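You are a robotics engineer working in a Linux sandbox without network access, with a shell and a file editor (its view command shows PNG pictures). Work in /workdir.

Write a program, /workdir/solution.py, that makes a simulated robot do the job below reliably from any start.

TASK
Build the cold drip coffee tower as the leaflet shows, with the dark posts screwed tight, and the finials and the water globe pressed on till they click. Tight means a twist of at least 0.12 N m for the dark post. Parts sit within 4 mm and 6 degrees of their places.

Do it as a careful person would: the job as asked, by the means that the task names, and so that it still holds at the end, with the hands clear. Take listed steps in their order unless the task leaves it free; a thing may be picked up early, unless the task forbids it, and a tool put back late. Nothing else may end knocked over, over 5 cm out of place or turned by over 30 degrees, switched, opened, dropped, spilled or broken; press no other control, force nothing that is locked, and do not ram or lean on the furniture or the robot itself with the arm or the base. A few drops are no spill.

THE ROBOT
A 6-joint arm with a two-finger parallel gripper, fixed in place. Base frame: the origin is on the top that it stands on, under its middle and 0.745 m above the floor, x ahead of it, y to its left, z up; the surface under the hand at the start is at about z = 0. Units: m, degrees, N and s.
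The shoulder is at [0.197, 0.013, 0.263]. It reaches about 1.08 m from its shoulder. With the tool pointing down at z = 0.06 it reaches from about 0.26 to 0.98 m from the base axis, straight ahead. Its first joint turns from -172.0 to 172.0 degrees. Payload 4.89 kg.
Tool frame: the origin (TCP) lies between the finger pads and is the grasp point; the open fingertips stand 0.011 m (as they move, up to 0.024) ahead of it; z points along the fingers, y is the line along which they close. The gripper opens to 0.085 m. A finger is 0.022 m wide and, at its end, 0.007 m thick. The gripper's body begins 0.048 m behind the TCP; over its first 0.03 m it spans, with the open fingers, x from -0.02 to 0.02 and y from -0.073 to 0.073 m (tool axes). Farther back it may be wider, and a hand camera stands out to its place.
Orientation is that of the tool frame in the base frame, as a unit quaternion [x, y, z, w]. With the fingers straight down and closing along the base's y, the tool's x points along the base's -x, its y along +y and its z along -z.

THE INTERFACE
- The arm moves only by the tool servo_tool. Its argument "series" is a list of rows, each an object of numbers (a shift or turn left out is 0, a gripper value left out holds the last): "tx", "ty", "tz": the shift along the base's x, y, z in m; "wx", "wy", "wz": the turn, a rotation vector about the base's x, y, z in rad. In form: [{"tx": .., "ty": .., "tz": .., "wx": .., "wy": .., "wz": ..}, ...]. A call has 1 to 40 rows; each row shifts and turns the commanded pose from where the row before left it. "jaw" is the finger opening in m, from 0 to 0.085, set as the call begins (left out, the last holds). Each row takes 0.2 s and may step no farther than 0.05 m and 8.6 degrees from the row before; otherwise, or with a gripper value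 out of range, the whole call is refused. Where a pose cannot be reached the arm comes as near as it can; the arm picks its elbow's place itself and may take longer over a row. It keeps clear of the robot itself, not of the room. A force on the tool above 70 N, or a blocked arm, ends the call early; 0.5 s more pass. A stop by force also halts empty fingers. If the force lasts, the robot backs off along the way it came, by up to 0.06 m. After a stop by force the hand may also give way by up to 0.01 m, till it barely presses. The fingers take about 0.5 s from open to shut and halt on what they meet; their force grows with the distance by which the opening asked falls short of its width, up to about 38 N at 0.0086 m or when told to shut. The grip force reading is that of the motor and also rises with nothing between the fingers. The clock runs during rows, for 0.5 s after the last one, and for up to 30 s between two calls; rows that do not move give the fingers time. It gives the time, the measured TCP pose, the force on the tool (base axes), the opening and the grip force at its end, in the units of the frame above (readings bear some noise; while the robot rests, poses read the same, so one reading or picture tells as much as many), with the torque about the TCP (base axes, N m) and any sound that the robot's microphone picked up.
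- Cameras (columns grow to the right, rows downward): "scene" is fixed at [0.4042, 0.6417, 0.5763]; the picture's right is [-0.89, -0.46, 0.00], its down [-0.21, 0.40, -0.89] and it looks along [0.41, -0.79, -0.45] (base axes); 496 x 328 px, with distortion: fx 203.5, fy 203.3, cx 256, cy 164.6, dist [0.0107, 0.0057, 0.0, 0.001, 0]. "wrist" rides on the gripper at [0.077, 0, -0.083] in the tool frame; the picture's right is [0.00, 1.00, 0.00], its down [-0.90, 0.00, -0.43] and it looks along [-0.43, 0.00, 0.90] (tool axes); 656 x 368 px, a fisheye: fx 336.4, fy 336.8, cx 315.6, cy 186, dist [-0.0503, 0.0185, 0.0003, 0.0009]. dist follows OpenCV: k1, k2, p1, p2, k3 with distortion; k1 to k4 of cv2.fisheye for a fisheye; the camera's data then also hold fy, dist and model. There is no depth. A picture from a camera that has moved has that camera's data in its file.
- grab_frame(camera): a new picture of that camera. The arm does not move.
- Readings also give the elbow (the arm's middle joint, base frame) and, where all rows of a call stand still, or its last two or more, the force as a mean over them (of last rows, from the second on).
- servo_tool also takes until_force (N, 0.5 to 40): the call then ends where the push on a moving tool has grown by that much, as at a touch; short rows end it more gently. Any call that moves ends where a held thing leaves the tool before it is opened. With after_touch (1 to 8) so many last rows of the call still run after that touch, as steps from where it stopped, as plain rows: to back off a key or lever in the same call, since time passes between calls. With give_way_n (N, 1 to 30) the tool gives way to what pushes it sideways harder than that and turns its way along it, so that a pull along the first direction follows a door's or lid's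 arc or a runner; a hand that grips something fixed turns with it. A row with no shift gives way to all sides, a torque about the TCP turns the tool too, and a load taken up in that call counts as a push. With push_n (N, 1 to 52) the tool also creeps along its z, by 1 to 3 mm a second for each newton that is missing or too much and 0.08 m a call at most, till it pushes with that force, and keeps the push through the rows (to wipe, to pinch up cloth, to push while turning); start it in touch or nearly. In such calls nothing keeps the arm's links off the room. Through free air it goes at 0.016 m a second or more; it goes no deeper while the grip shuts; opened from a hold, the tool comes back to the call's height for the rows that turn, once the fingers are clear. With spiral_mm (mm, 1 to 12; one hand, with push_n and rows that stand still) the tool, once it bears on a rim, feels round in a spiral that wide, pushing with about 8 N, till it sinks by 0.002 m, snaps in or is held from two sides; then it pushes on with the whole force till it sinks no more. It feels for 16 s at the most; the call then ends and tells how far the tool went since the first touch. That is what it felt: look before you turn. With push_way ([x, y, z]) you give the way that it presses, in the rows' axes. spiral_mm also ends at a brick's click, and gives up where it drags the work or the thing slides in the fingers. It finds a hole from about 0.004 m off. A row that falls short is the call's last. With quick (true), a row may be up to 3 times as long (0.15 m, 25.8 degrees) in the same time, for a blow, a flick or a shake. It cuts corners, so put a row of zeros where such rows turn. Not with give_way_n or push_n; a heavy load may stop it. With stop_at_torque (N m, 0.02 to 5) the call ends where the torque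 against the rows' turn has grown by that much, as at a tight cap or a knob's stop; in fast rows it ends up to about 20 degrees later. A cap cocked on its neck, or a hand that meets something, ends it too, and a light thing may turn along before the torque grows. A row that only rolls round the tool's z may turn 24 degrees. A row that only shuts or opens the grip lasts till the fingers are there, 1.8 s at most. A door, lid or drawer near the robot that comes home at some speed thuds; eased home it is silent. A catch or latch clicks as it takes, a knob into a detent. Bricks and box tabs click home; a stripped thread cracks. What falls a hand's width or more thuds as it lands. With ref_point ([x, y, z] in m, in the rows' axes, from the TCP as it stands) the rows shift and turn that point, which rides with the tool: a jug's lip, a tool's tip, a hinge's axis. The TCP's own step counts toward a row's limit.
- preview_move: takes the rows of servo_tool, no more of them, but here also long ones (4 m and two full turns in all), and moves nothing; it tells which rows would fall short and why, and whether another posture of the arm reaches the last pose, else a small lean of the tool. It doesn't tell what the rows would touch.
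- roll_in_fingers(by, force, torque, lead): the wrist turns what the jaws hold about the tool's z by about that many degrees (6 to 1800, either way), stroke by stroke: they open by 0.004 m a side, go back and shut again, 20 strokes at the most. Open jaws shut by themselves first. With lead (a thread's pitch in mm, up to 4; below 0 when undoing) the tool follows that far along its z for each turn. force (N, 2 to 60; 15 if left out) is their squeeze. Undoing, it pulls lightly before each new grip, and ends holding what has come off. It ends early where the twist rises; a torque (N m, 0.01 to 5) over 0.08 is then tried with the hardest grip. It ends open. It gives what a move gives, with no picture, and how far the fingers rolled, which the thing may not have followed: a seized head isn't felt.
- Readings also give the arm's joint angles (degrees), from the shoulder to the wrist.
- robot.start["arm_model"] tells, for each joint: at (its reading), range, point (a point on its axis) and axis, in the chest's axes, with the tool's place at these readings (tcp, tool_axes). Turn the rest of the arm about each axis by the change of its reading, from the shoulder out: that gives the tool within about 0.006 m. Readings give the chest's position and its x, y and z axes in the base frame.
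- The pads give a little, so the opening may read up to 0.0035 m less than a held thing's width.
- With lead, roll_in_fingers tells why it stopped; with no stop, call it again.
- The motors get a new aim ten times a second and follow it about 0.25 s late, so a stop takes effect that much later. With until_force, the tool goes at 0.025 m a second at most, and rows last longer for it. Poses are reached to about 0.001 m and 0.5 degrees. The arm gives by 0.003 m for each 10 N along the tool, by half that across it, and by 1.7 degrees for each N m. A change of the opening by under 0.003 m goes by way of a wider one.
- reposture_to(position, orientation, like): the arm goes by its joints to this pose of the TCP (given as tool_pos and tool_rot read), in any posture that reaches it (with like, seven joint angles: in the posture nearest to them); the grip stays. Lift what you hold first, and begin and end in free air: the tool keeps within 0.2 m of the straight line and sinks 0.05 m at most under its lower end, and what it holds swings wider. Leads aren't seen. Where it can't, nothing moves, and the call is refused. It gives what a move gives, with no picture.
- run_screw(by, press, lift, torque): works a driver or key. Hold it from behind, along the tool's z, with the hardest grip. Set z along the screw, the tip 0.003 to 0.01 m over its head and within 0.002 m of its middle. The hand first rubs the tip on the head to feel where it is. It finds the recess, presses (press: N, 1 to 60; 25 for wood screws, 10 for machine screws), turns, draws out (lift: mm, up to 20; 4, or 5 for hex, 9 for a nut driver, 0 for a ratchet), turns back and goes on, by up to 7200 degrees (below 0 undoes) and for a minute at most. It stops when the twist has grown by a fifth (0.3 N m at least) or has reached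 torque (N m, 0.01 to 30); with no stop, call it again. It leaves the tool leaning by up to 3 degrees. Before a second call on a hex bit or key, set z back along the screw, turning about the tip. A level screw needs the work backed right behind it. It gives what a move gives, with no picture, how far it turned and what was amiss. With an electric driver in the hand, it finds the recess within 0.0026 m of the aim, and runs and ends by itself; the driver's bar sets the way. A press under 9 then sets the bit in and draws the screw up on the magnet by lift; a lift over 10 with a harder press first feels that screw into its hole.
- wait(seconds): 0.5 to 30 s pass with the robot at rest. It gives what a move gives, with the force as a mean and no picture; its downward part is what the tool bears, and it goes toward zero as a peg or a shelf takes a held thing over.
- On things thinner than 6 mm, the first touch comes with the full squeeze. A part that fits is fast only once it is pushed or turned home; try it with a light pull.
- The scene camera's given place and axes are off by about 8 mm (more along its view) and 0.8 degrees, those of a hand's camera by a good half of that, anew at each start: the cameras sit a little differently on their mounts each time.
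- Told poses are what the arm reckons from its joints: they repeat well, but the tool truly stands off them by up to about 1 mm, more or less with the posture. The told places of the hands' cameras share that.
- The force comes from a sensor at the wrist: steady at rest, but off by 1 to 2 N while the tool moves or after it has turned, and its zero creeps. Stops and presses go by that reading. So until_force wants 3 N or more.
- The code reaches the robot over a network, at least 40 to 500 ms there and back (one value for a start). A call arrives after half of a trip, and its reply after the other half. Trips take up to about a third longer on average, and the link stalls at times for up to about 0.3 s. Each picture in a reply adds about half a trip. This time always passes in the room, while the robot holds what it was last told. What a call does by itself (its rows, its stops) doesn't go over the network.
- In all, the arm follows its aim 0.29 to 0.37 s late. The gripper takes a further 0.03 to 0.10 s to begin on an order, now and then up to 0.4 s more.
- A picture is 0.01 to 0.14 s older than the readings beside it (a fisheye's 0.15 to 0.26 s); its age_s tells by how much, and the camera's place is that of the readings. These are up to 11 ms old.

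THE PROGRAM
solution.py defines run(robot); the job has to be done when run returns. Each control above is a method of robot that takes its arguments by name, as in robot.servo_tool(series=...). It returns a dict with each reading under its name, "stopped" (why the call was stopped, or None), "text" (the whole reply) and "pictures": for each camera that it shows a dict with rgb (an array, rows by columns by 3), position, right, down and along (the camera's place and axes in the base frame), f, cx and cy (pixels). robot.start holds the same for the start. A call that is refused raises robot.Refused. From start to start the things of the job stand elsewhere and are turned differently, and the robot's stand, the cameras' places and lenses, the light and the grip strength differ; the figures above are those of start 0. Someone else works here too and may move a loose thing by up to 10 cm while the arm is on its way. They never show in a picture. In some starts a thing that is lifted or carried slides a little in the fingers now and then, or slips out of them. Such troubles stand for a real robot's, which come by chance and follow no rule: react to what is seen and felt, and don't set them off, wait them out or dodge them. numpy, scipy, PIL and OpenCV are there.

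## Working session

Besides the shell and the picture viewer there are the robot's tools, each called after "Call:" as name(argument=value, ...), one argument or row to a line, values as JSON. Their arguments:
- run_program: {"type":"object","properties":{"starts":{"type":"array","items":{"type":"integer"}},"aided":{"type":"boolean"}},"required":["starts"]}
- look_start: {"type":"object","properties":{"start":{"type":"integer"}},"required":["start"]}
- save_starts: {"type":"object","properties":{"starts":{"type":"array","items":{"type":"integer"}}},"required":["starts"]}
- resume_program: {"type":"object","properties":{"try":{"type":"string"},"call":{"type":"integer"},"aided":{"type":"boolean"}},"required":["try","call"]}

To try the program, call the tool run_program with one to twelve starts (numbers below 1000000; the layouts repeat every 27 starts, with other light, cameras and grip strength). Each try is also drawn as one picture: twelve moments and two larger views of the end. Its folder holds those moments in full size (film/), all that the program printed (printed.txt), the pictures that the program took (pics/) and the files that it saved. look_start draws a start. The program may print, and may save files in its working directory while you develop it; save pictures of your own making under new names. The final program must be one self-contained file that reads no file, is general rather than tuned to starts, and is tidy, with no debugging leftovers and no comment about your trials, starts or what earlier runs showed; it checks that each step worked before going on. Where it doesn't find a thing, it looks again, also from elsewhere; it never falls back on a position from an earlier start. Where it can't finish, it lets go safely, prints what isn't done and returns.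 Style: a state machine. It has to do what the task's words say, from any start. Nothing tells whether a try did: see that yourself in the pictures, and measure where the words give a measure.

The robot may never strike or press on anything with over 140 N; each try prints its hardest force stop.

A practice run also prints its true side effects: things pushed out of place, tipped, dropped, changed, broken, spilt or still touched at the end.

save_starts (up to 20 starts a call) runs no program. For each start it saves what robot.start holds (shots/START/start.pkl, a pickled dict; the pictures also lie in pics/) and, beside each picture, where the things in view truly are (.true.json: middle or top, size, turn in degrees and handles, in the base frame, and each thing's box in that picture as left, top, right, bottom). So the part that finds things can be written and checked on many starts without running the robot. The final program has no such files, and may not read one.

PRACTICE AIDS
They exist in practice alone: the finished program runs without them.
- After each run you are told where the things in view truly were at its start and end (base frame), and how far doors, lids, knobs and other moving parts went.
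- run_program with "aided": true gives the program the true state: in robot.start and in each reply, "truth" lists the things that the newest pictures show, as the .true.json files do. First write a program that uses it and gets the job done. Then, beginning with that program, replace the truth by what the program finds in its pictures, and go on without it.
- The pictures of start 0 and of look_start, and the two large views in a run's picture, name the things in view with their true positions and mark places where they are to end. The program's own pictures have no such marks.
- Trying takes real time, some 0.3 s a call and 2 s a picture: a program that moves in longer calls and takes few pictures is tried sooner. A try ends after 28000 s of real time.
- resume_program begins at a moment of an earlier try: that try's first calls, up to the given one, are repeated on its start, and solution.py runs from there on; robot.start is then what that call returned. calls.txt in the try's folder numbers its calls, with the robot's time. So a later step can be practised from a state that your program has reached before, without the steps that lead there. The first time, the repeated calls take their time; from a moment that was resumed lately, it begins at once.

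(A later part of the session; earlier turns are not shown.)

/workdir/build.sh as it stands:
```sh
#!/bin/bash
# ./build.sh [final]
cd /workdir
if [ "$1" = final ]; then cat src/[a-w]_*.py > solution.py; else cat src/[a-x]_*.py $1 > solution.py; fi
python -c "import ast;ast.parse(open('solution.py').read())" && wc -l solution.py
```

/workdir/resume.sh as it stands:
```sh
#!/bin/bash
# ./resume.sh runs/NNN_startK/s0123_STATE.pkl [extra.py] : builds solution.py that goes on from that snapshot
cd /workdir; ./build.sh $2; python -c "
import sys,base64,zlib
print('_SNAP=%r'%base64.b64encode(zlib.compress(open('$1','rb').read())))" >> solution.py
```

```bash
cd /workdir; mkdir -p keep; cp -r src keep/src_v1
grep -v "^    fit" runs/019_start1/printed.txt | cut -c1-130 | sed 's/the force on the tool changed.*//' | awk '/feel 6/{next} {print}' | head -150
```

```text
   SURVEY call 0 t 0
   found 18 of 18 [] mount [-1.1 -0.0 4.6]
== step 0 valve plate [0.984 -0.276 0.000] tilt -0 skew 0 spot [0.480 0.100 0.000] call 31 t 52.1
    gripped 0.0261 35.2 load [-54.5 -0.1 25.2]
    feel 4 from [0.6 -0.5 25.6] to [0.3 -0.5 4.0] F [-0.3, 0.2, -0.9] w 0.0261
== step 0 dark post [0.682 -0.251 0.020] tilt -0 skew 0  call 51 t 103.4
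    gripped 0.0219 35.7 load [-0.5 -0.3 88.4]
   AIM call 64 t 130.4
    feel 5 from [0.0 0.9 14.7] to [-0.2 0.8 5.5] F [0.3, 0.2, -3.2] w 0.0219
   ! roll_in_fingers None None 1060.0 [-2.6, 1.6, -0.7] 0.0339
   ! roll_in_fingers None the twist at the wrist rose to the torque asked for 384.0 [-0.7, 0.8, -0.4] 0.0333
== step 1 dark post [0.724 -0.294 0.020] tilt -0 skew 0  call 77 t 252.9
    gripped 0.0219 35.3 load [-1.1 -0.2 88.0]
   AIM call 89 t 277.0
    feel 5 from [0.0 0.4 15.0] to [-0.3 0.4 5.5] F [0.3, 0.1, 0.0] w 0.0219
   ! roll_in_fingers None None 1050.0 [-1.9, 0.6, -1.0] 0.0339
   ! roll_in_fingers None the twist at the wrist rose to the torque asked for 384.0 [0.6, -0.2, 0.4] 0.0336
== step 2 dark post [0.767 -0.337 0.020] tilt -0 skew 0  call 100 t 398.9
    gripped 0.0219 36.2 load [-0.1 -0.6 89.3]
   AIM call 112 t 423.8
    feel 5 from [0.1 0.2 15.1] to [0.4 -0.3 5.3] F [0.1, 0.5, 0.1] w 0.0219
   ! roll_in_fingers None None 1050.0 [-3.1, 1.1, -1.5] 0.0339
   ! roll_in_fingers None the twist at the wrist rose to the torque asked for 389.0 [0.0, -0.3, -0.1] 0.0336
== step 3 carafe [0.448 -0.012 0.000] tilt -0 skew 0  call 123 t 543.8
    gripped 0.0423 35.7 load [-0.3 -0.2 80.7]
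   AIM call 137 t 570.3
    feel 5 from [0.3 -0.1 13.1] to [0.4 -0.0 5.5] F [-0.1, 0.0, 1.2] w 0.0423
== step 4 ring plate [0.803 -0.159 0.000] tilt -0 skew 0  call 149 t 587.8
    gripped 0.0681 35.8 load [9.1 -0.1 17.7]
   AIM call 162 t 613.5
    feel 5 from [0.5 -0.4 34.5] to [0.8 -0.5 4.5] F [0.2, -0.1, 0.8] w 0.0681
== step 5 glass [0.472 -0.164 0.000] tilt -0 skew 0  call 174 t 633.3
    gripped 0.0516 36.0 load [-1.1 -0.2 66.8]
   AIM call 187 t 657.5
    feel 5 from [0.4 0.2 16.2] to [0.1 -0.8 4.9] F [0.2, 0.0, 0.1] w 0.0516
== step 6 filter [0.431 0.331 0.000] tilt -0 skew 0  call 197 t 672.3
    gripped 0.0099 34.8 load [-0.7 -0.3 61.0]
   AIM call 210 t 699.2
    feel 5 from [0.3 -0.1 65.7] to [1.0 -0.0 4.8] F [0.0, -0.9, 0.1] w 0.0099
== step 7 dish [0.521 0.236 0.000] tilt -0 skew 0  call 222 t 721.8
    gripped 0.054 35.0 load [-0.3 -0.6 26.8]
   AIM call 235 t 748.6
    feel 5 from [-0.2 -0.2 14.7] to [-0.2 -0.2 11.6] F [0.0, 0.1, 0.0] w 0.054
    feel 5 from [0.3 -0.0 14.3] to [0.6 -0.4 11.7] F [0.0, 0.0, 0.3] w 0.054
    feel 5 from [0.3 0.7 14.9] to [0.3 0.5 11.9] F [1.1, -0.8, 1.0] w 0.054
    feel 5 from [-0.2 0.2 14.1] to [0.6 -0.1 11.5] F [0.3, 0.3, 0.8] w 0.054
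    feel 5 from [-0.2 -0.3 15.1] to [0.4 -0.7 11.7] F [1.3, -0.5, 1.0] w 0.054
    feel 5 from [-0.3 -0.2 14.2] to [-0.3 -0.3 11.6] F [0.1, 0.8, 0.5] w 0.054
    feel 5 from [-0.5 0.1 14.4] to [0.6 0.2 11.5] F [-0.5, 0.0, 0.4] w 0.054
    feel 5 from [0.0 0.1 14.1] to [-0.1 -0.3 11.8] F [0.5, 0.0, 0.6] w 0.054
    feel 5 from [-0.2 -0.7 14.6] to [0.3 -0.7 11.5] F [-0.1, -0.3, 0.6] w 0.054
    feel 5 from [0.1 -0.3 14.2] to [0.7 -0.7 11.6] F [0.1, -0.5, 0.5] w 0.054
    feel 5 from [-0.3 0.1 14.3] to [0.1 -0.1 12.2] F [0.7, -0.4, 1.5] w 0.054
    feel 5 from [-0.2 -0.7 14.5] to [0.5 -0.7 11.8] F [0.4, 0.1, 0.6] w 0.054
    feel 5 from [0.3 0.4 14.6] to [0.7 0.2 11.8] F [0.8, -0.7, 0.7] w 0.054
    feel 5 from [-0.5 -0.1 15.0] to [-0.2 -0.1 12.0] F [1.3, 1.2, 1.3] w 0.054
    feel 5 from [-0.1 0.2 14.7] to [-0.3 0.4 11.5] F [0.6, 0.1, 0.3] w 0.054
    feel 5 from [0.1 -0.5 14.7] to [0.1 -0.4 11.6] F [0.1, 0.2, 0.8] w 0.054
    feel 5 from [-0.2 -0.4 14.0] to [0.1 -0.5 11.8] F [0.3, 0.6, 1.0] w 0.054
    feel 5 from [0.1 0.1 14.2] to [0.2 -0.4 11.5] F [0.4, -0.4, 0.0] w 0.054
    feel 5 from [0.2 -0.4 15.0] to [-0.1 -0.1 11.6] F [0.1, -0.5, -0.2] w 0.0537
INSERT: the dish does not go in
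   RECOVER call 331 t 897.3
   SURVEY call 331 t 897.3
   found 10 of 11 [('globe', 0.9), ('pale post', np.float32(0.81)), ('pale post', np.float32(0.79)), ('rack', 0.9)] mount [-1.1 -0
   AIM call 349 t 935.0
    feel 5 from [0.0 -0.0 14.9] to [-0.2 0.7 11.5] F [0.7, -1.3, 0.1] w 0.0525
    feel 5 from [0.0 -0.1 14.3] to [0.2 -0.2 11.5] F [0.3, 0.2, 0.6] w 0.0525
    feel 5 from [0.8 -0.2 13.8] to [0.6 -0.3 11.4] F [-0.7, -0.4, 0.8] w 0.0525
    feel 5 from [-0.4 0.1 14.3] to [0.2 -0.3 11.6] F [0.6, -0.5, 0.7] w 0.0525
    feel 5 from [0.1 -0.5 14.9] to [-0.1 0.1 11.5] F [0.2, 0.1, 0.2] w 0.0525
    feel 5 from [0.4 0.3 14.8] to [0.5 0.2 11.4] F [0.5, -0.6, 0.7] w 0.0525
    feel 5 from [0.2 -0.2 14.5] to [0.0 -0.0 11.5] F [-0.3, -0.1, 0.3] w 0.0525
    feel 5 from [0.3 -0.1 15.2] to [0.2 0.3 12.4] F [-0.1, -2.7, 2.2] w 0.0525
    feel 5 from [0.7 -0.1 14.4] to [0.5 -0.5 11.9] F [0.5, -0.8, 1.1] w 0.0525
    feel 5 from [0.2 -0.0 13.8] to [0.2 -0.3 12.2] F [1.0, -2.3, 1.2] w 0.0525
    feel 5 from [0.3 0.1 13.9] to [-0.1 0.3 12.2] F [1.6, -1.5, 1.5] w 0.0525
    feel 5 from [-0.2 0.1 13.5] to [-0.2 0.1 12.2] F [2.2, -1.0, 1.7] w 0.0525
    feel 5 from [-0.4 -0.0 13.7] to [0.6 0.2 11.4] F [0.5, 0.1, 0.2] w 0.0525
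    feel 5 from [-0.4 -0.3 14.4] to [-0.3 -0.1 11.8] F [1.1, 0.9, 1.0] w 0.0525
    feel 5 from [-0.3 -0.2 14.1] to [-0.2 -0.1 11.2] F [0.2, 1.0, 1.3] w 0.0525
    feel 5 from [-0.1 -0.4 13.9] to [-0.2 -0.2 11.3] F [-0.2, 0.0, 0.6] w 0.0525
    feel 5 from [-0.3 -1.0 15.0] to [-0.3 -0.6 11.5] F [0.4, 0.2, 0.2] w 0.0525
    feel 5 from [-0.4 -0.2 14.4] to [-0.1 -0.6 11.5] F [-0.2, -0.4, 1.1] w 0.0525
    feel 5 from [0.3 0.8 14.1] to [0.2 -0.4 11.5] F [-0.3, -0.4, 0.8] w 0.0525
INSERT: the dish does not go in
   RECOVER call 446 t 1083.9
   SURVEY call 446 t 1083.9
   found 10 of 11 [('pale post', np.float32(0.88)), ('pale post', np.float32(0.79)), ('rack', 0.85)] mount [-1.1 -0.0 4.6]
   AIM call 464 t 1122.4
    feel 5 from [0.3 0.4 15.0] to [0.8 -0.2 11.4] F [-0.4, 0.2, 0.8] w 0.0525
    feel 5 from [-0.5 -0.0 14.1] to [-0.6 -0.4 11.4] F [0.3, -0.5, 0.3] w 0.0525
    feel 5 from [-0.5 -0.0 13.9] to [-0.2 -0.1 11.9] F [0.8, -1.7, 1.6] w 0.0525
    feel 5 from [0.2 -0.5 14.4] to [0.3 -0.0 12.0] F [0.8, -1.7, 1.7] w 0.0525
    feel 5 from [0.0 -0.2 14.6] to [0.1 -0.3 11.3] F [0.0, -0.1, 1.2] w 0.0525
    feel 5 from [-0.1 -0.8 14.1] to [0.8 -0.4 11.4] F [0.0, 0.2, 0.1] w 0.0525
    feel 5 from [-0.1 0.4 14.7] to [0.1 0.2 11.4] F [-0.9, -0.5, 0.5] w 0.0525
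    feel 5 from [-0.2 -0.2 14.2] to [0.1 -0.2 12.6] F [-0.5, -1.5, 2.4] w 0.0525
    feel 5 from [-0.1 0.5 14.8] to [0.2 0.5 12.7] F [-0.4, -2.5, 1.7] w 0.0525
    feel 5 from [-0.2 -0.4 13.7] to [0.1 -0.3 12.8] F [1.6, -1.9, 1.8] w 0.0525
    feel 5 from [-0.1 0.2 13.3] to [0.5 0.2 12.3] F [1.1, -2.0, 1.7] w 0.0525
    feel 5 from [-0.3 -0.1 14.2] to [-0.4 -0.5 12.3] F [1.0, -0.7, 0.8] w 0.0525
    feel 5 from [-0.0 0.4 14.3] to [1.0 0.6 11.8] F [0.7, -0.8, 0.7] w 0.0525
    feel 5 from [0.3 0.3 14.4] to [0.6 0.4 11.3] F [0.3, 0.5, 1.2] w 0.0525
    feel 5 from [-0.4 -0.2 14.1] to [-0.5 -0.2 11.3] F [-0.2, 0.3, 0.9] w 0.0525
    feel 5 from [-0.3 0.2 14.4] to [-0.4 0.3 11.4] F [0.4, -0.4, 0.6] w 0.0525
    feel 5 from [-0.4 -0.1 14.1] to [-0.3 -0.0 11.2] F [-0.6, 0.1, 0.6] w 0.0525
    feel 5 from [0.5 0.1 14.1] to [0.4 -0.3 11.6] F [0.4, 0.3, 0.2] w 0.0525
    feel 5 from [-0.3 -0.0 14.3] to [-0.1 -0.2 11.8] F [-0.4, -0.5, 0.1] w 0.0525
INSERT: the dish does not go in
   RECOVER call 553 t 1259.9
   SURVEY call 553 t 1259.9
   ! servo_tool thud stopped in row 15: the held thing left the tool; the commanded pose is now the measured one  [-1.9, 1.8, -0.5
SURVEY: a move was stopped: stopped in row 15: the held thing left the tool; the commanded pose is now the measured one
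   RECOVER call 556 t 1267.0
RECOVER: the dish is not in the fingers
   RECOVER call 556 t 1267.0
   SURVEY call 556 t 1267.0
   found 11 of 11 [('lid', 0.89)] mount [-1.1 -0.0 4.6]
== step 7 dish [0.400 0.192 0.000] tilt -0 skew 0  call 573 t 1291.3
    gripped 0.054 35.6 load [-3.3 0.0 27.0]
   AIM call 586 t 1328.0
    feel 5 from [-0.1 -0.1 14.2] to [0.2 -0.1 10.1] F [-0.7, 0.0, -1.0] w 0.0537
    feel 5 from [0.1 -0.0 14.9] to [-0.1 -0.4 8.1] F [0.4, -0.1, -0.1] w 0.0537
    feel 10 from [-0.1 -0.4 15.1] to [0.6 0.1 9.9] F [0.8, -1.5, 0.9] w 0.0531
== step 8 pale post [0.639 -0.293 0.020] tilt -0 skew 0  call 602 t 1353.0
    gripped 0.0189 36.0 load [-0.9 -0.4 100.3]
   AIM call 616 t 1380.5
    feel 5 from [-0.3 0.7 23.5] to [0.4 -0.5 4.7] F [-0.6, -0.3, 0.7] w 0.0189
== step 9 pale post [0.681 -0.336 0.020] tilt -0 skew 0  call 628 t 1399.2
    gripped 0.0189 35.7 load [-0.1 -0.8 99.8]
   AIM call 640 t 1424.0
    feel 5 from [-0.1 -0.4 23.6] to [0.5 -0.6 4.8] F [0.1, 0.0, 0.0] w 0.0189
== step 10 pale post [0.724 -0.378 0.020] tilt -0 skew 0  call 650 t 1439.7
    gripped 0.0189 35.5 load [-1.1 -0.8 100.3]
   AIM call 663 t 1465.7
    feel 5 from [0.1 0.1 24.3] to [-0.3 -0.6 4.5] F [0.8, -2.7, 0.1] w 0.0189
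== step 11 valve plate [0.479 0.101 0.000] tilt -0 skew 0  call 675 t 1484.6
    gripped 0.0681 35.3 load [8.4 -0.3 18.5]
   AIM call 689 t 1512.7
    feel 5 from [0.3 0.3 28.5] to [0.8 0.1 5.2] F [0.1, -0.2, 0.1] w 0.0681
== step 12 finial [0.570 0.110 0.000] tilt -0 skew 0  call 699 t 1528.9
    gripped 0.018 36.1 load [-1.1 -0.1 25.6]
   AIM call 712 t 1554.4
   ! servo_tool snap stopped in row 9: 
    feel 5 from [-0.1 0.4 17.7] to [0.0 -0.1 5.4] F [0.7, 1.0, -0.4] w 0.018
    feel 18 from [0.0 -0.1 12.4] to [0.0 0.2 12.1] F [0.8, -1.1, -0.2] w 0.018
== step 13 finial [0.603 0.066 0.000] tilt -0 skew 0  call 724 t 1573.4
    gripped 0.0177 35.8 load [-1.1 -0.4 25.4]
   AIM call 737 t 1599.9
```

View /workdir/runs/019_start1/film.png

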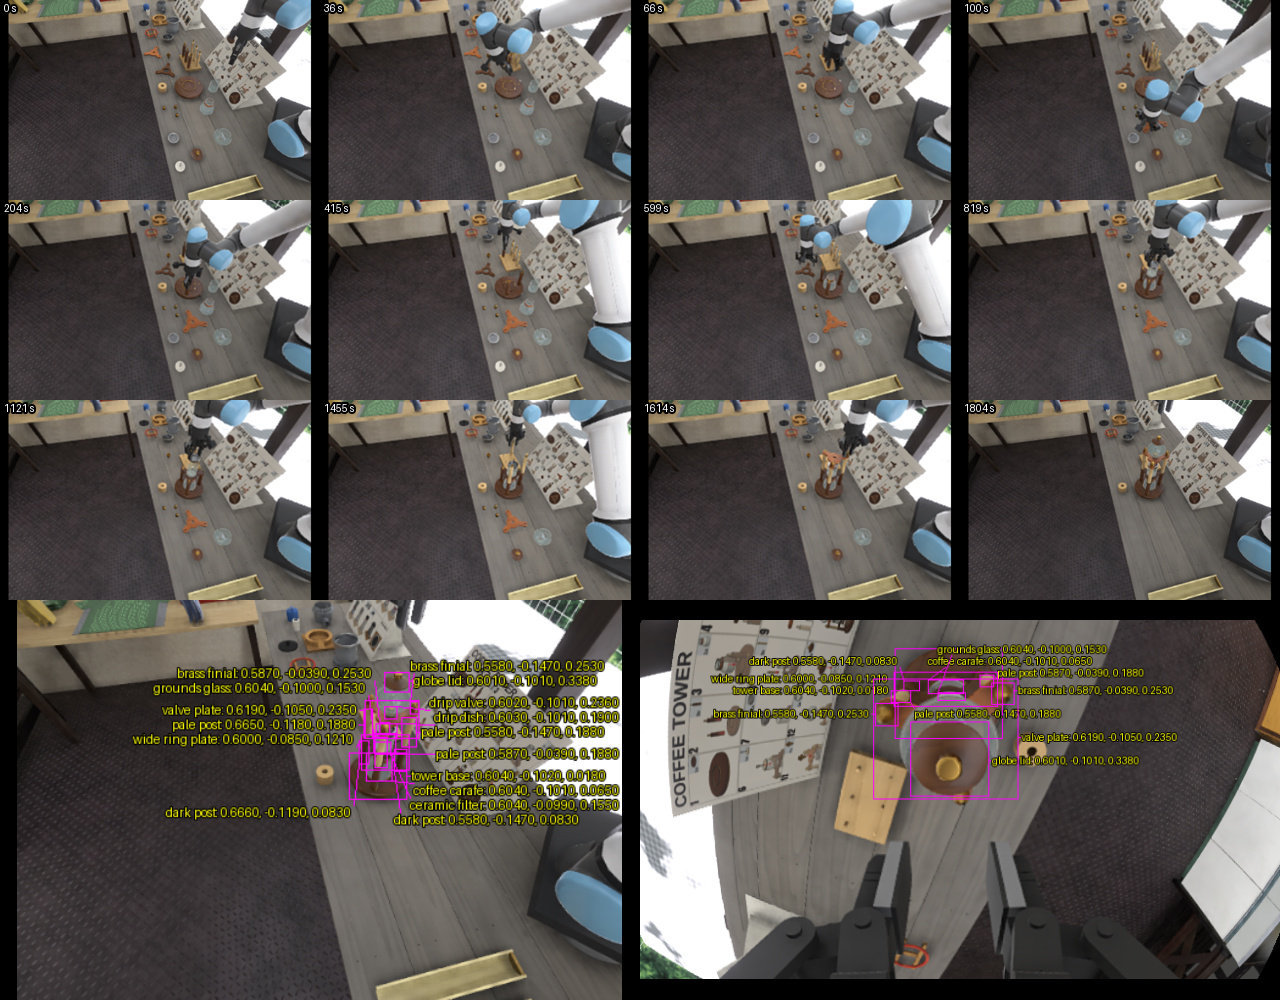

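```bash
cd /workdir; ls; wc -l src/*
```

```text
ba0.py
build.sh
cal0.npy
cals.pkl
cam.py
dev.py
e1.py
e2.py
e3.py
e4.py
keep
kin.py
lay.py
lib0.py
lib1.py
mk.sh
mont.py
ortho0.py
pics
pk.py
prof.py
reach.py
resume.sh
runs
shots
solution.py
src
start0
t1.py
t2.py
t3.py
t4.py
t5.py
t6.py
t7.py
t8.py
t9.py
tp.py
truth.py
tune.py
vw.py
  304 src/a_geometry.py
  235 src/b_vision.py
  153 src/c_finding.py
  417 src/d_planning.py
   78 src/e_arm.py
  272 src/f_job.py
   91 src/x_debug.py
 1550 total
```

```bash
cd /workdir; cat src/a_geometry.py
```

```text
"""Builds the cold drip coffee tower with a six-joint arm and its wrist camera."""
import itertools
from dataclasses import dataclass
from enum import Enum, auto

import cv2
import numpy as np
from scipy.optimize import least_squares
from scipy.sparse.csgraph import dijkstra
from scipy.spatial.transform import Rotation

MM = 0.001
UP = np.array([0.0, 0.0, 1.0])


# ---------------------------------------------------------------- geometry

def polar(degrees, length=1.0):
    """The level vector (or vectors) of that heading and length."""
    angle = np.radians(degrees)
    return np.stack([length * np.cos(angle), length * np.sin(angle), 0 * angle * length], -1)


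def heading(vector):
    return np.degrees(np.arctan2(vector[..., 1], vector[..., 0]))


def wrap(degrees, period=360.0):
    return (degrees + period / 2) % period - period / 2


def unit(vector):
    return vector / (np.linalg.norm(vector, axis=-1, keepdims=True) + 1e-12)


def turn(axes, degrees):
    return Rotation.from_euler(axes, degrees, degrees=True).as_matrix()


class Pose:
    """A place p and a rotation matrix R."""

    def __init__(self, p=(0, 0, 0), R=np.eye(3)):
        self.p = np.array(p, float)
        self.R = R

    def __matmul__(self, other):
        return Pose(self(other.p), self.R @ other.R)

    def __call__(self, points):
        return np.asarray(points) @ self.R.T + self.p

    def local(self, points):
        return (np.asarray(points) - self.p) @ self.R

    def inverse(self):
        return Pose(-self.p @ self.R, self.R.T)

    def shifted(self, shift):
        return Pose(self.p + shift, self.R)

    def twisted(self, twist, pivot):
        """Shifted by twist[:3] and turned by twist[3:] about the pivot."""
        R = Rotation.from_rotvec(twist[3:]).as_matrix()
        return Pose(pivot + R @ (self.p - pivot) + twist[:3], R @ self.R)

    def twist_to(self, goal):
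        return np.r_[goal.p - self.p, Rotation.from_matrix(goal.R @ self.R.T).as_rotvec()]

    @property
    def yaw(self):
        return heading(self.R[:, 0])

    @property
    def lean(self):
        return np.degrees(np.arccos(np.clip(self.R[2, 2], -1, 1)))


def standing(place, yaw=0.0):
    return Pose(place, turn('z', yaw))


def ray_hits(points, eye, cylinders):
    """Which points are hidden from the eye by upright cylinders (x, y, radius, bottom, top)."""
    x, y, radius, bottom, top = (column[:, None] for column in np.asarray(cylinders).T)
    way = eye - points + 1e-9
    dx, dy = points[:, 0] - x, points[:, 1] - y
    square = way[:, 0] ** 2 + way[:, 1] ** 2
    middle = -(dx * way[:, 0] + dy * way[:, 1]) / square
    spread = middle ** 2 - (dx ** 2 + dy ** 2 - radius ** 2) / square
    half = np.sqrt(np.maximum(spread, 0))
    low, high = (bottom - points[:, 2]) / way[:, 2], (top - points[:, 2]) / way[:, 2]
    enter = np.maximum(np.maximum(middle - half, np.minimum(low, high)), 0)
    leave = np.minimum(np.minimum(middle + half, np.maximum(low, high)), 1)
    return (leave > enter).any(0)


# ---------------------------------------------------------------- shapes
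# An edge sample is a row of: point, tangent, the normals of the two faces that meet there, and
# whether the edge shows even where it is not on the outline. Sizes are given in mm.

def edge_rows(points, tangents, normal_a, normal_b, shows):
    columns = np.broadcast_arrays(points * MM, tangents, normal_a, normal_b)
    rows = np.concatenate(columns, -1).reshape(-1, 12)
    return np.c_[rows, np.full(len(rows), shows)]


def round_of(radius):
    """Outward and tangent directions at even steps round a circle."""
    angles = np.linspace(0, 360, int(np.clip(4 * radius, 20, 180)), endpoint=False)
    return polar(angles), polar(angles + 90)


def rim(radius, height, at=(0, 0, 0), facing=UP):
    """A circle that shows on a surface: a crease, a lip or a change of colour."""
    out, along = round_of(radius)
    return edge_rows(radius * out + height * UP + at, along, facing, facing, True)


def turned(profile, at=(0, 0, 0)):
    """Edge samples of a solid of revolution; the profile holds (radius, height), from below."""
    corners = np.array([(0, profile[0][1]), *profile, (0, profile[-1][1])], float)
    steps = np.diff(corners, axis=0)
    normals = unit(steps[:, ::-1] * [1, -1])
    rows = []
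    for (radius, height), before, after in zip(corners[1:-1], normals, normals[1:]):
        if before[0] * after[1] - before[1] * after[0] > 0:
            out, along = round_of(radius)
            rows.append(edge_rows(radius * out + height * UP + at, along,
                                  before[0] * out + before[1] * UP,
                                  after[0] * out + after[1] * UP, False))
    angles = np.arange(0.0, 360, 5)
    for start, step, normal in zip(corners, steps, normals):
        count = int(abs(step[1]) / 1.5)
        for radius, height in start + np.outer((np.arange(count) + 0.5) / max(count, 1), step):
            rows.append(edge_rows(polar(angles, radius) + height * UP + at,
                                  unit(polar(angles, step[0]) + step[1] * UP),
                                  polar(angles - 2.5, normal[0]) + normal[1] * UP,
                                  polar(angles + 2.5, normal[0]) + normal[1] * UP, False))
    return np.vstack(rows)


def slab(outline, thickness):
    """Edge samples of a flat plate; the outline runs anticlockwise in short steps."""
    along = unit(np.roll(outline, -1, 0) - np.roll(outline, 1, 0))
    out = np.cross(along, UP)
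    return np.vstack([edge_rows(outline + thickness * UP, along, UP, out, False),
                      edge_rows(outline, along, out, -UP, False)])


class Shape:
    """Edges to see a thing by, a hull of cylinders to keep clear of, and its profile."""

    def __init__(self, hull, profile=None, edges=(), clear=False, symmetry=0):
        self.hull = np.array(hull, float) * MM
        self.edges = np.vstack([*edges, *([turned(profile)] if profile else [])])
        self.clear = clear
        self.symmetry = symmetry
        self.height = self.hull[:, 4].max()
        self.radius = (np.hypot(*self.hull[:, :2].T) + self.hull[:, 2]).max()
        self.core = [np.array([0, 0, min(r0, r1) - 0.5, z0 + 0.2, z1 - 0.2]) * MM
                     for (r0, z0), (r1, z1) in zip(profile or [], (profile or [])[1:])
                     if z1 - z0 > 0.5 and min(r0, r1) > 1]

    def contour(self, eye):
        """The points and tangents of the edges that show from the eye (all in own axes)."""
        sight = eye - self.edges[:, :3]
        a = np.einsum('ij,ij->i', sight, self.edges[:, 6:9]) > 0
        b = np.einsum('ij,ij->i', sight, self.edges[:, 9:12]) > 0
        marked = self.edges[:, 12] > 0
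        seen = self.edges[(a != b) | marked & (a | self.clear)]
        if self.core:
            seen = seen[~ray_hits(seen[:, :3], eye, self.core) | (seen[:, 12] > 0) & self.clear]
        return seen[:, :3], seen[:, 3:6]


def stack(*layers):
    """A hull of coaxial cylinders from (radius, top) pairs."""
    bottoms = [0] + [top for _, top in layers]
    return [(0, 0, radius, bottom, top) for (radius, top), bottom in zip(layers, bottoms)]


POST_CIRCLE = 64
THREAD_DEPTH = 3 * MM
CORNERS = (0.0, 120.0, 240.0)
PEGS = list(itertools.product((-60, 0, 60), (-30, 30)))


def three_armed_plate(hole):
    hub, half = 33.5, 12.8
    side = np.c_[np.arange(np.sqrt(hub ** 2 - half ** 2), POST_CIRCLE, 1.5)] * [1, 0, 0]
    root = np.degrees(np.arcsin(half / hub))
    arm = np.vstack([side - [0, half, 0],
                     polar(np.linspace(-90, 90, 27), half) + [POST_CIRCLE, 0, 0],
                     side[::-1] + [0, half, 0],
                     polar(np.linspace(root, 120 - root, 30)[1:-1], hub)])
    outline = np.vstack([arm @ turn('z', corner).T for corner in CORNERS])
    holes = [rim(4.6, 10, polar(corner, POST_CIRCLE)) for corner in CORNERS]
    hull = [(*polar(corner, reach)[:2], half + 1, 0, 10)
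            for corner in CORNERS for reach in (38, 51, POST_CIRCLE)]
    return Shape(hull + stack((hub, 10)), edges=[slab(outline, 10), rim(hole, 10), *holes],
                 symmetry=120)


def post_rack(length=166, width=105):
    corners = np.array([(-1, -1, 0), (1, -1, 0), (1, 1, 0), (-1, 1, 0)]) * [length / 2, width / 2, 0]
    outline = np.vstack([np.linspace(a, b, 50, endpoint=False)
                         for a, b in zip(corners, np.roll(corners, -1, 0))])
    hull = [(x, 0, 53, 0, 20) for x in (-30, 0, 30)]
    hull += [(x, y, radius, 0, top) for x, y in PEGS for radius, top in ((26, 20), (4, 36))]
    return Shape(hull, edges=[slab(outline, 20)], symmetry=180)


def base_studs():
    spots = [polar(corner, POST_CIRCLE) for corner in CORNERS]
    return Shape([(x, y, 3, 24, 35) for x, y, _ in spots],
                 edges=[turned([(2.6, 24), (2.6, 33), (2, 35)], spot) for spot in spots], symmetry=120)


SHAPES = {
    'base': Shape(stack((88, 24), (41, 27)), [(85.5, 0), (88, 6.5), (88, 20), (84, 24)],
                  [rim(38.2, 26.8), rim(41.2, 28.8)]),
    'studs': base_studs(),
    'rack': post_rack(),
    'pedestal': Shape(stack((90, 330)), [(90, 0), (90, 330)]),
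    'clutter': Shape(stack((18, 100)), [(18, 0), (18, 100)]),
    'block': Shape(stack((26, 34)), [(26, 0), (26, 33.5)], [rim(8.2, 33.5)]),
    'dark post': Shape(stack((11.5, 92), (4, 118)),
                       [(11.2, 0), (11.1, 18), (10.2, 24), (11, 48), (10.1, 76), (11.1, 82), (11.1, 92),
                        (4, 92), (4, 117), (3.3, 118)]),
    'pale post': Shape(stack((9.5, 104), (4, 124)),
                       [(9.1, 0), (9.1, 20), (8.4, 26), (9.1, 52), (8.3, 88), (9.2, 94), (9.2, 104),
                        (4, 104), (4, 123), (3.3, 124)]),
    'carafe': Shape(stack((37, 52), (24, 82)),
                    [(34.8, 0), (36.8, 4), (36.8, 39), (21, 60), (22.7, 60), (22.7, 74.5), (22.5, 82)],
                    [rim(22.7, 74.5), rim(22.5, 82)], clear=True),
    'ring plate': three_armed_plate(18.7),
    'glass': Shape(stack((26, 70)), [(18, 0), (18, 8), (26.2, 8), (26, 70)], [rim(26, 70)], clear=True),
    'filter': Shape(stack((22, 5), (5, 49)),
                    [(22, 4), (22, 4.8), (2.5, 4.8), (2.5, 35.2), (4.8, 35.2), (4.8, 46.5), (2.5, 49)]),
    'dish': Shape(stack((27, 17)), edges=[rim(27.2, 16.8), rim(20.8, 16.8)]),
    'valve plate': three_armed_plate(8),
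    'finial': Shape(stack((9, 25)), [(8.8, 0), (8.8, 12.8), (7.4, 18), (4.5, 22), (1, 25)]),
    'valve': Shape(stack((7.5, 29), (14, 39), (8, 52)),
                   [(1.5, 0), (4.5, 9), (4.7, 12), (7.1, 16), (7.1, 30), (13.7, 30), (13.7, 39), (7.5, 39),
                    (8.5, 44), (6.5, 52)]),
    'globe': Shape(stack((20, 13), (42, 62), (26, 79)),
                   [(20, 0), (20, 13.2), (35, 22), (41.3, 37), (40, 48.2), (26, 62.5), (26.4, 79)],
                   [rim(26.4, 79)], clear=True),
    'lid': Shape(stack((28, 14), (9, 31)),
                 [(21, 0), (21, 6.7), (28, 6.7), (28, 9), (4.7, 14), (4.7, 20.5), (8.7, 20.5), (8.7, 27),
                  (6.2, 31)]),
}


@dataclass(eq=False)
class Thing:
    kind: str
    pose: Pose
    score: float = 1.0

    @property
    def shape(self):
        return SHAPES[self.kind]

    @property
    def middle(self):
        return self.pose(UP * self.shape.height / 2)

    @property
    def top(self):
        return self.pose(UP * self.shape.height)

    @property
    def extent(self):
        return np.hypot(self.shape.radius, self.shape.height / 2)

    def at(self, pose):
        return Thing(self.kind, pose)

    def distance(self, points):
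        """The signed distance of points from the hull."""
        local = self.pose.local(points)[..., None, :]
        x, y, radius, bottom, top = self.shape.hull.T
        across = np.hypot(local[..., 0] - x, local[..., 1] - y) - radius
        along = np.maximum(bottom - local[..., 2], local[..., 2] - top)
        outside = np.hypot(np.maximum(across, 0), np.maximum(along, 0))
        return (outside + np.minimum(np.maximum(across, along), 0)).min(-1)


class Leaflet:
    """The standing leaflet, a tent; its pose is the middle of its front foot, with x to the front."""
    WIDTH, HEIGHT, DEPTH = 0.43, 0.255, 0.33
    kind, extent = 'leaflet', 0.38

    def __init__(self, pose):
        self.pose = pose
        self.middle = pose((-self.DEPTH / 2, 0, 0))

    def distance(self, points):
        x, y, z = np.moveaxis(self.pose.local(points), -1, 0)
        slope = np.arctan2(self.HEIGHT, self.DEPTH / 2)
        faces = (np.abs(x + self.DEPTH / 2) - self.DEPTH / 2) * np.sin(slope) + z * np.cos(slope)
        return np.max([faces, np.abs(y) - self.WIDTH / 2, z - self.HEIGHT], axis=0)
```

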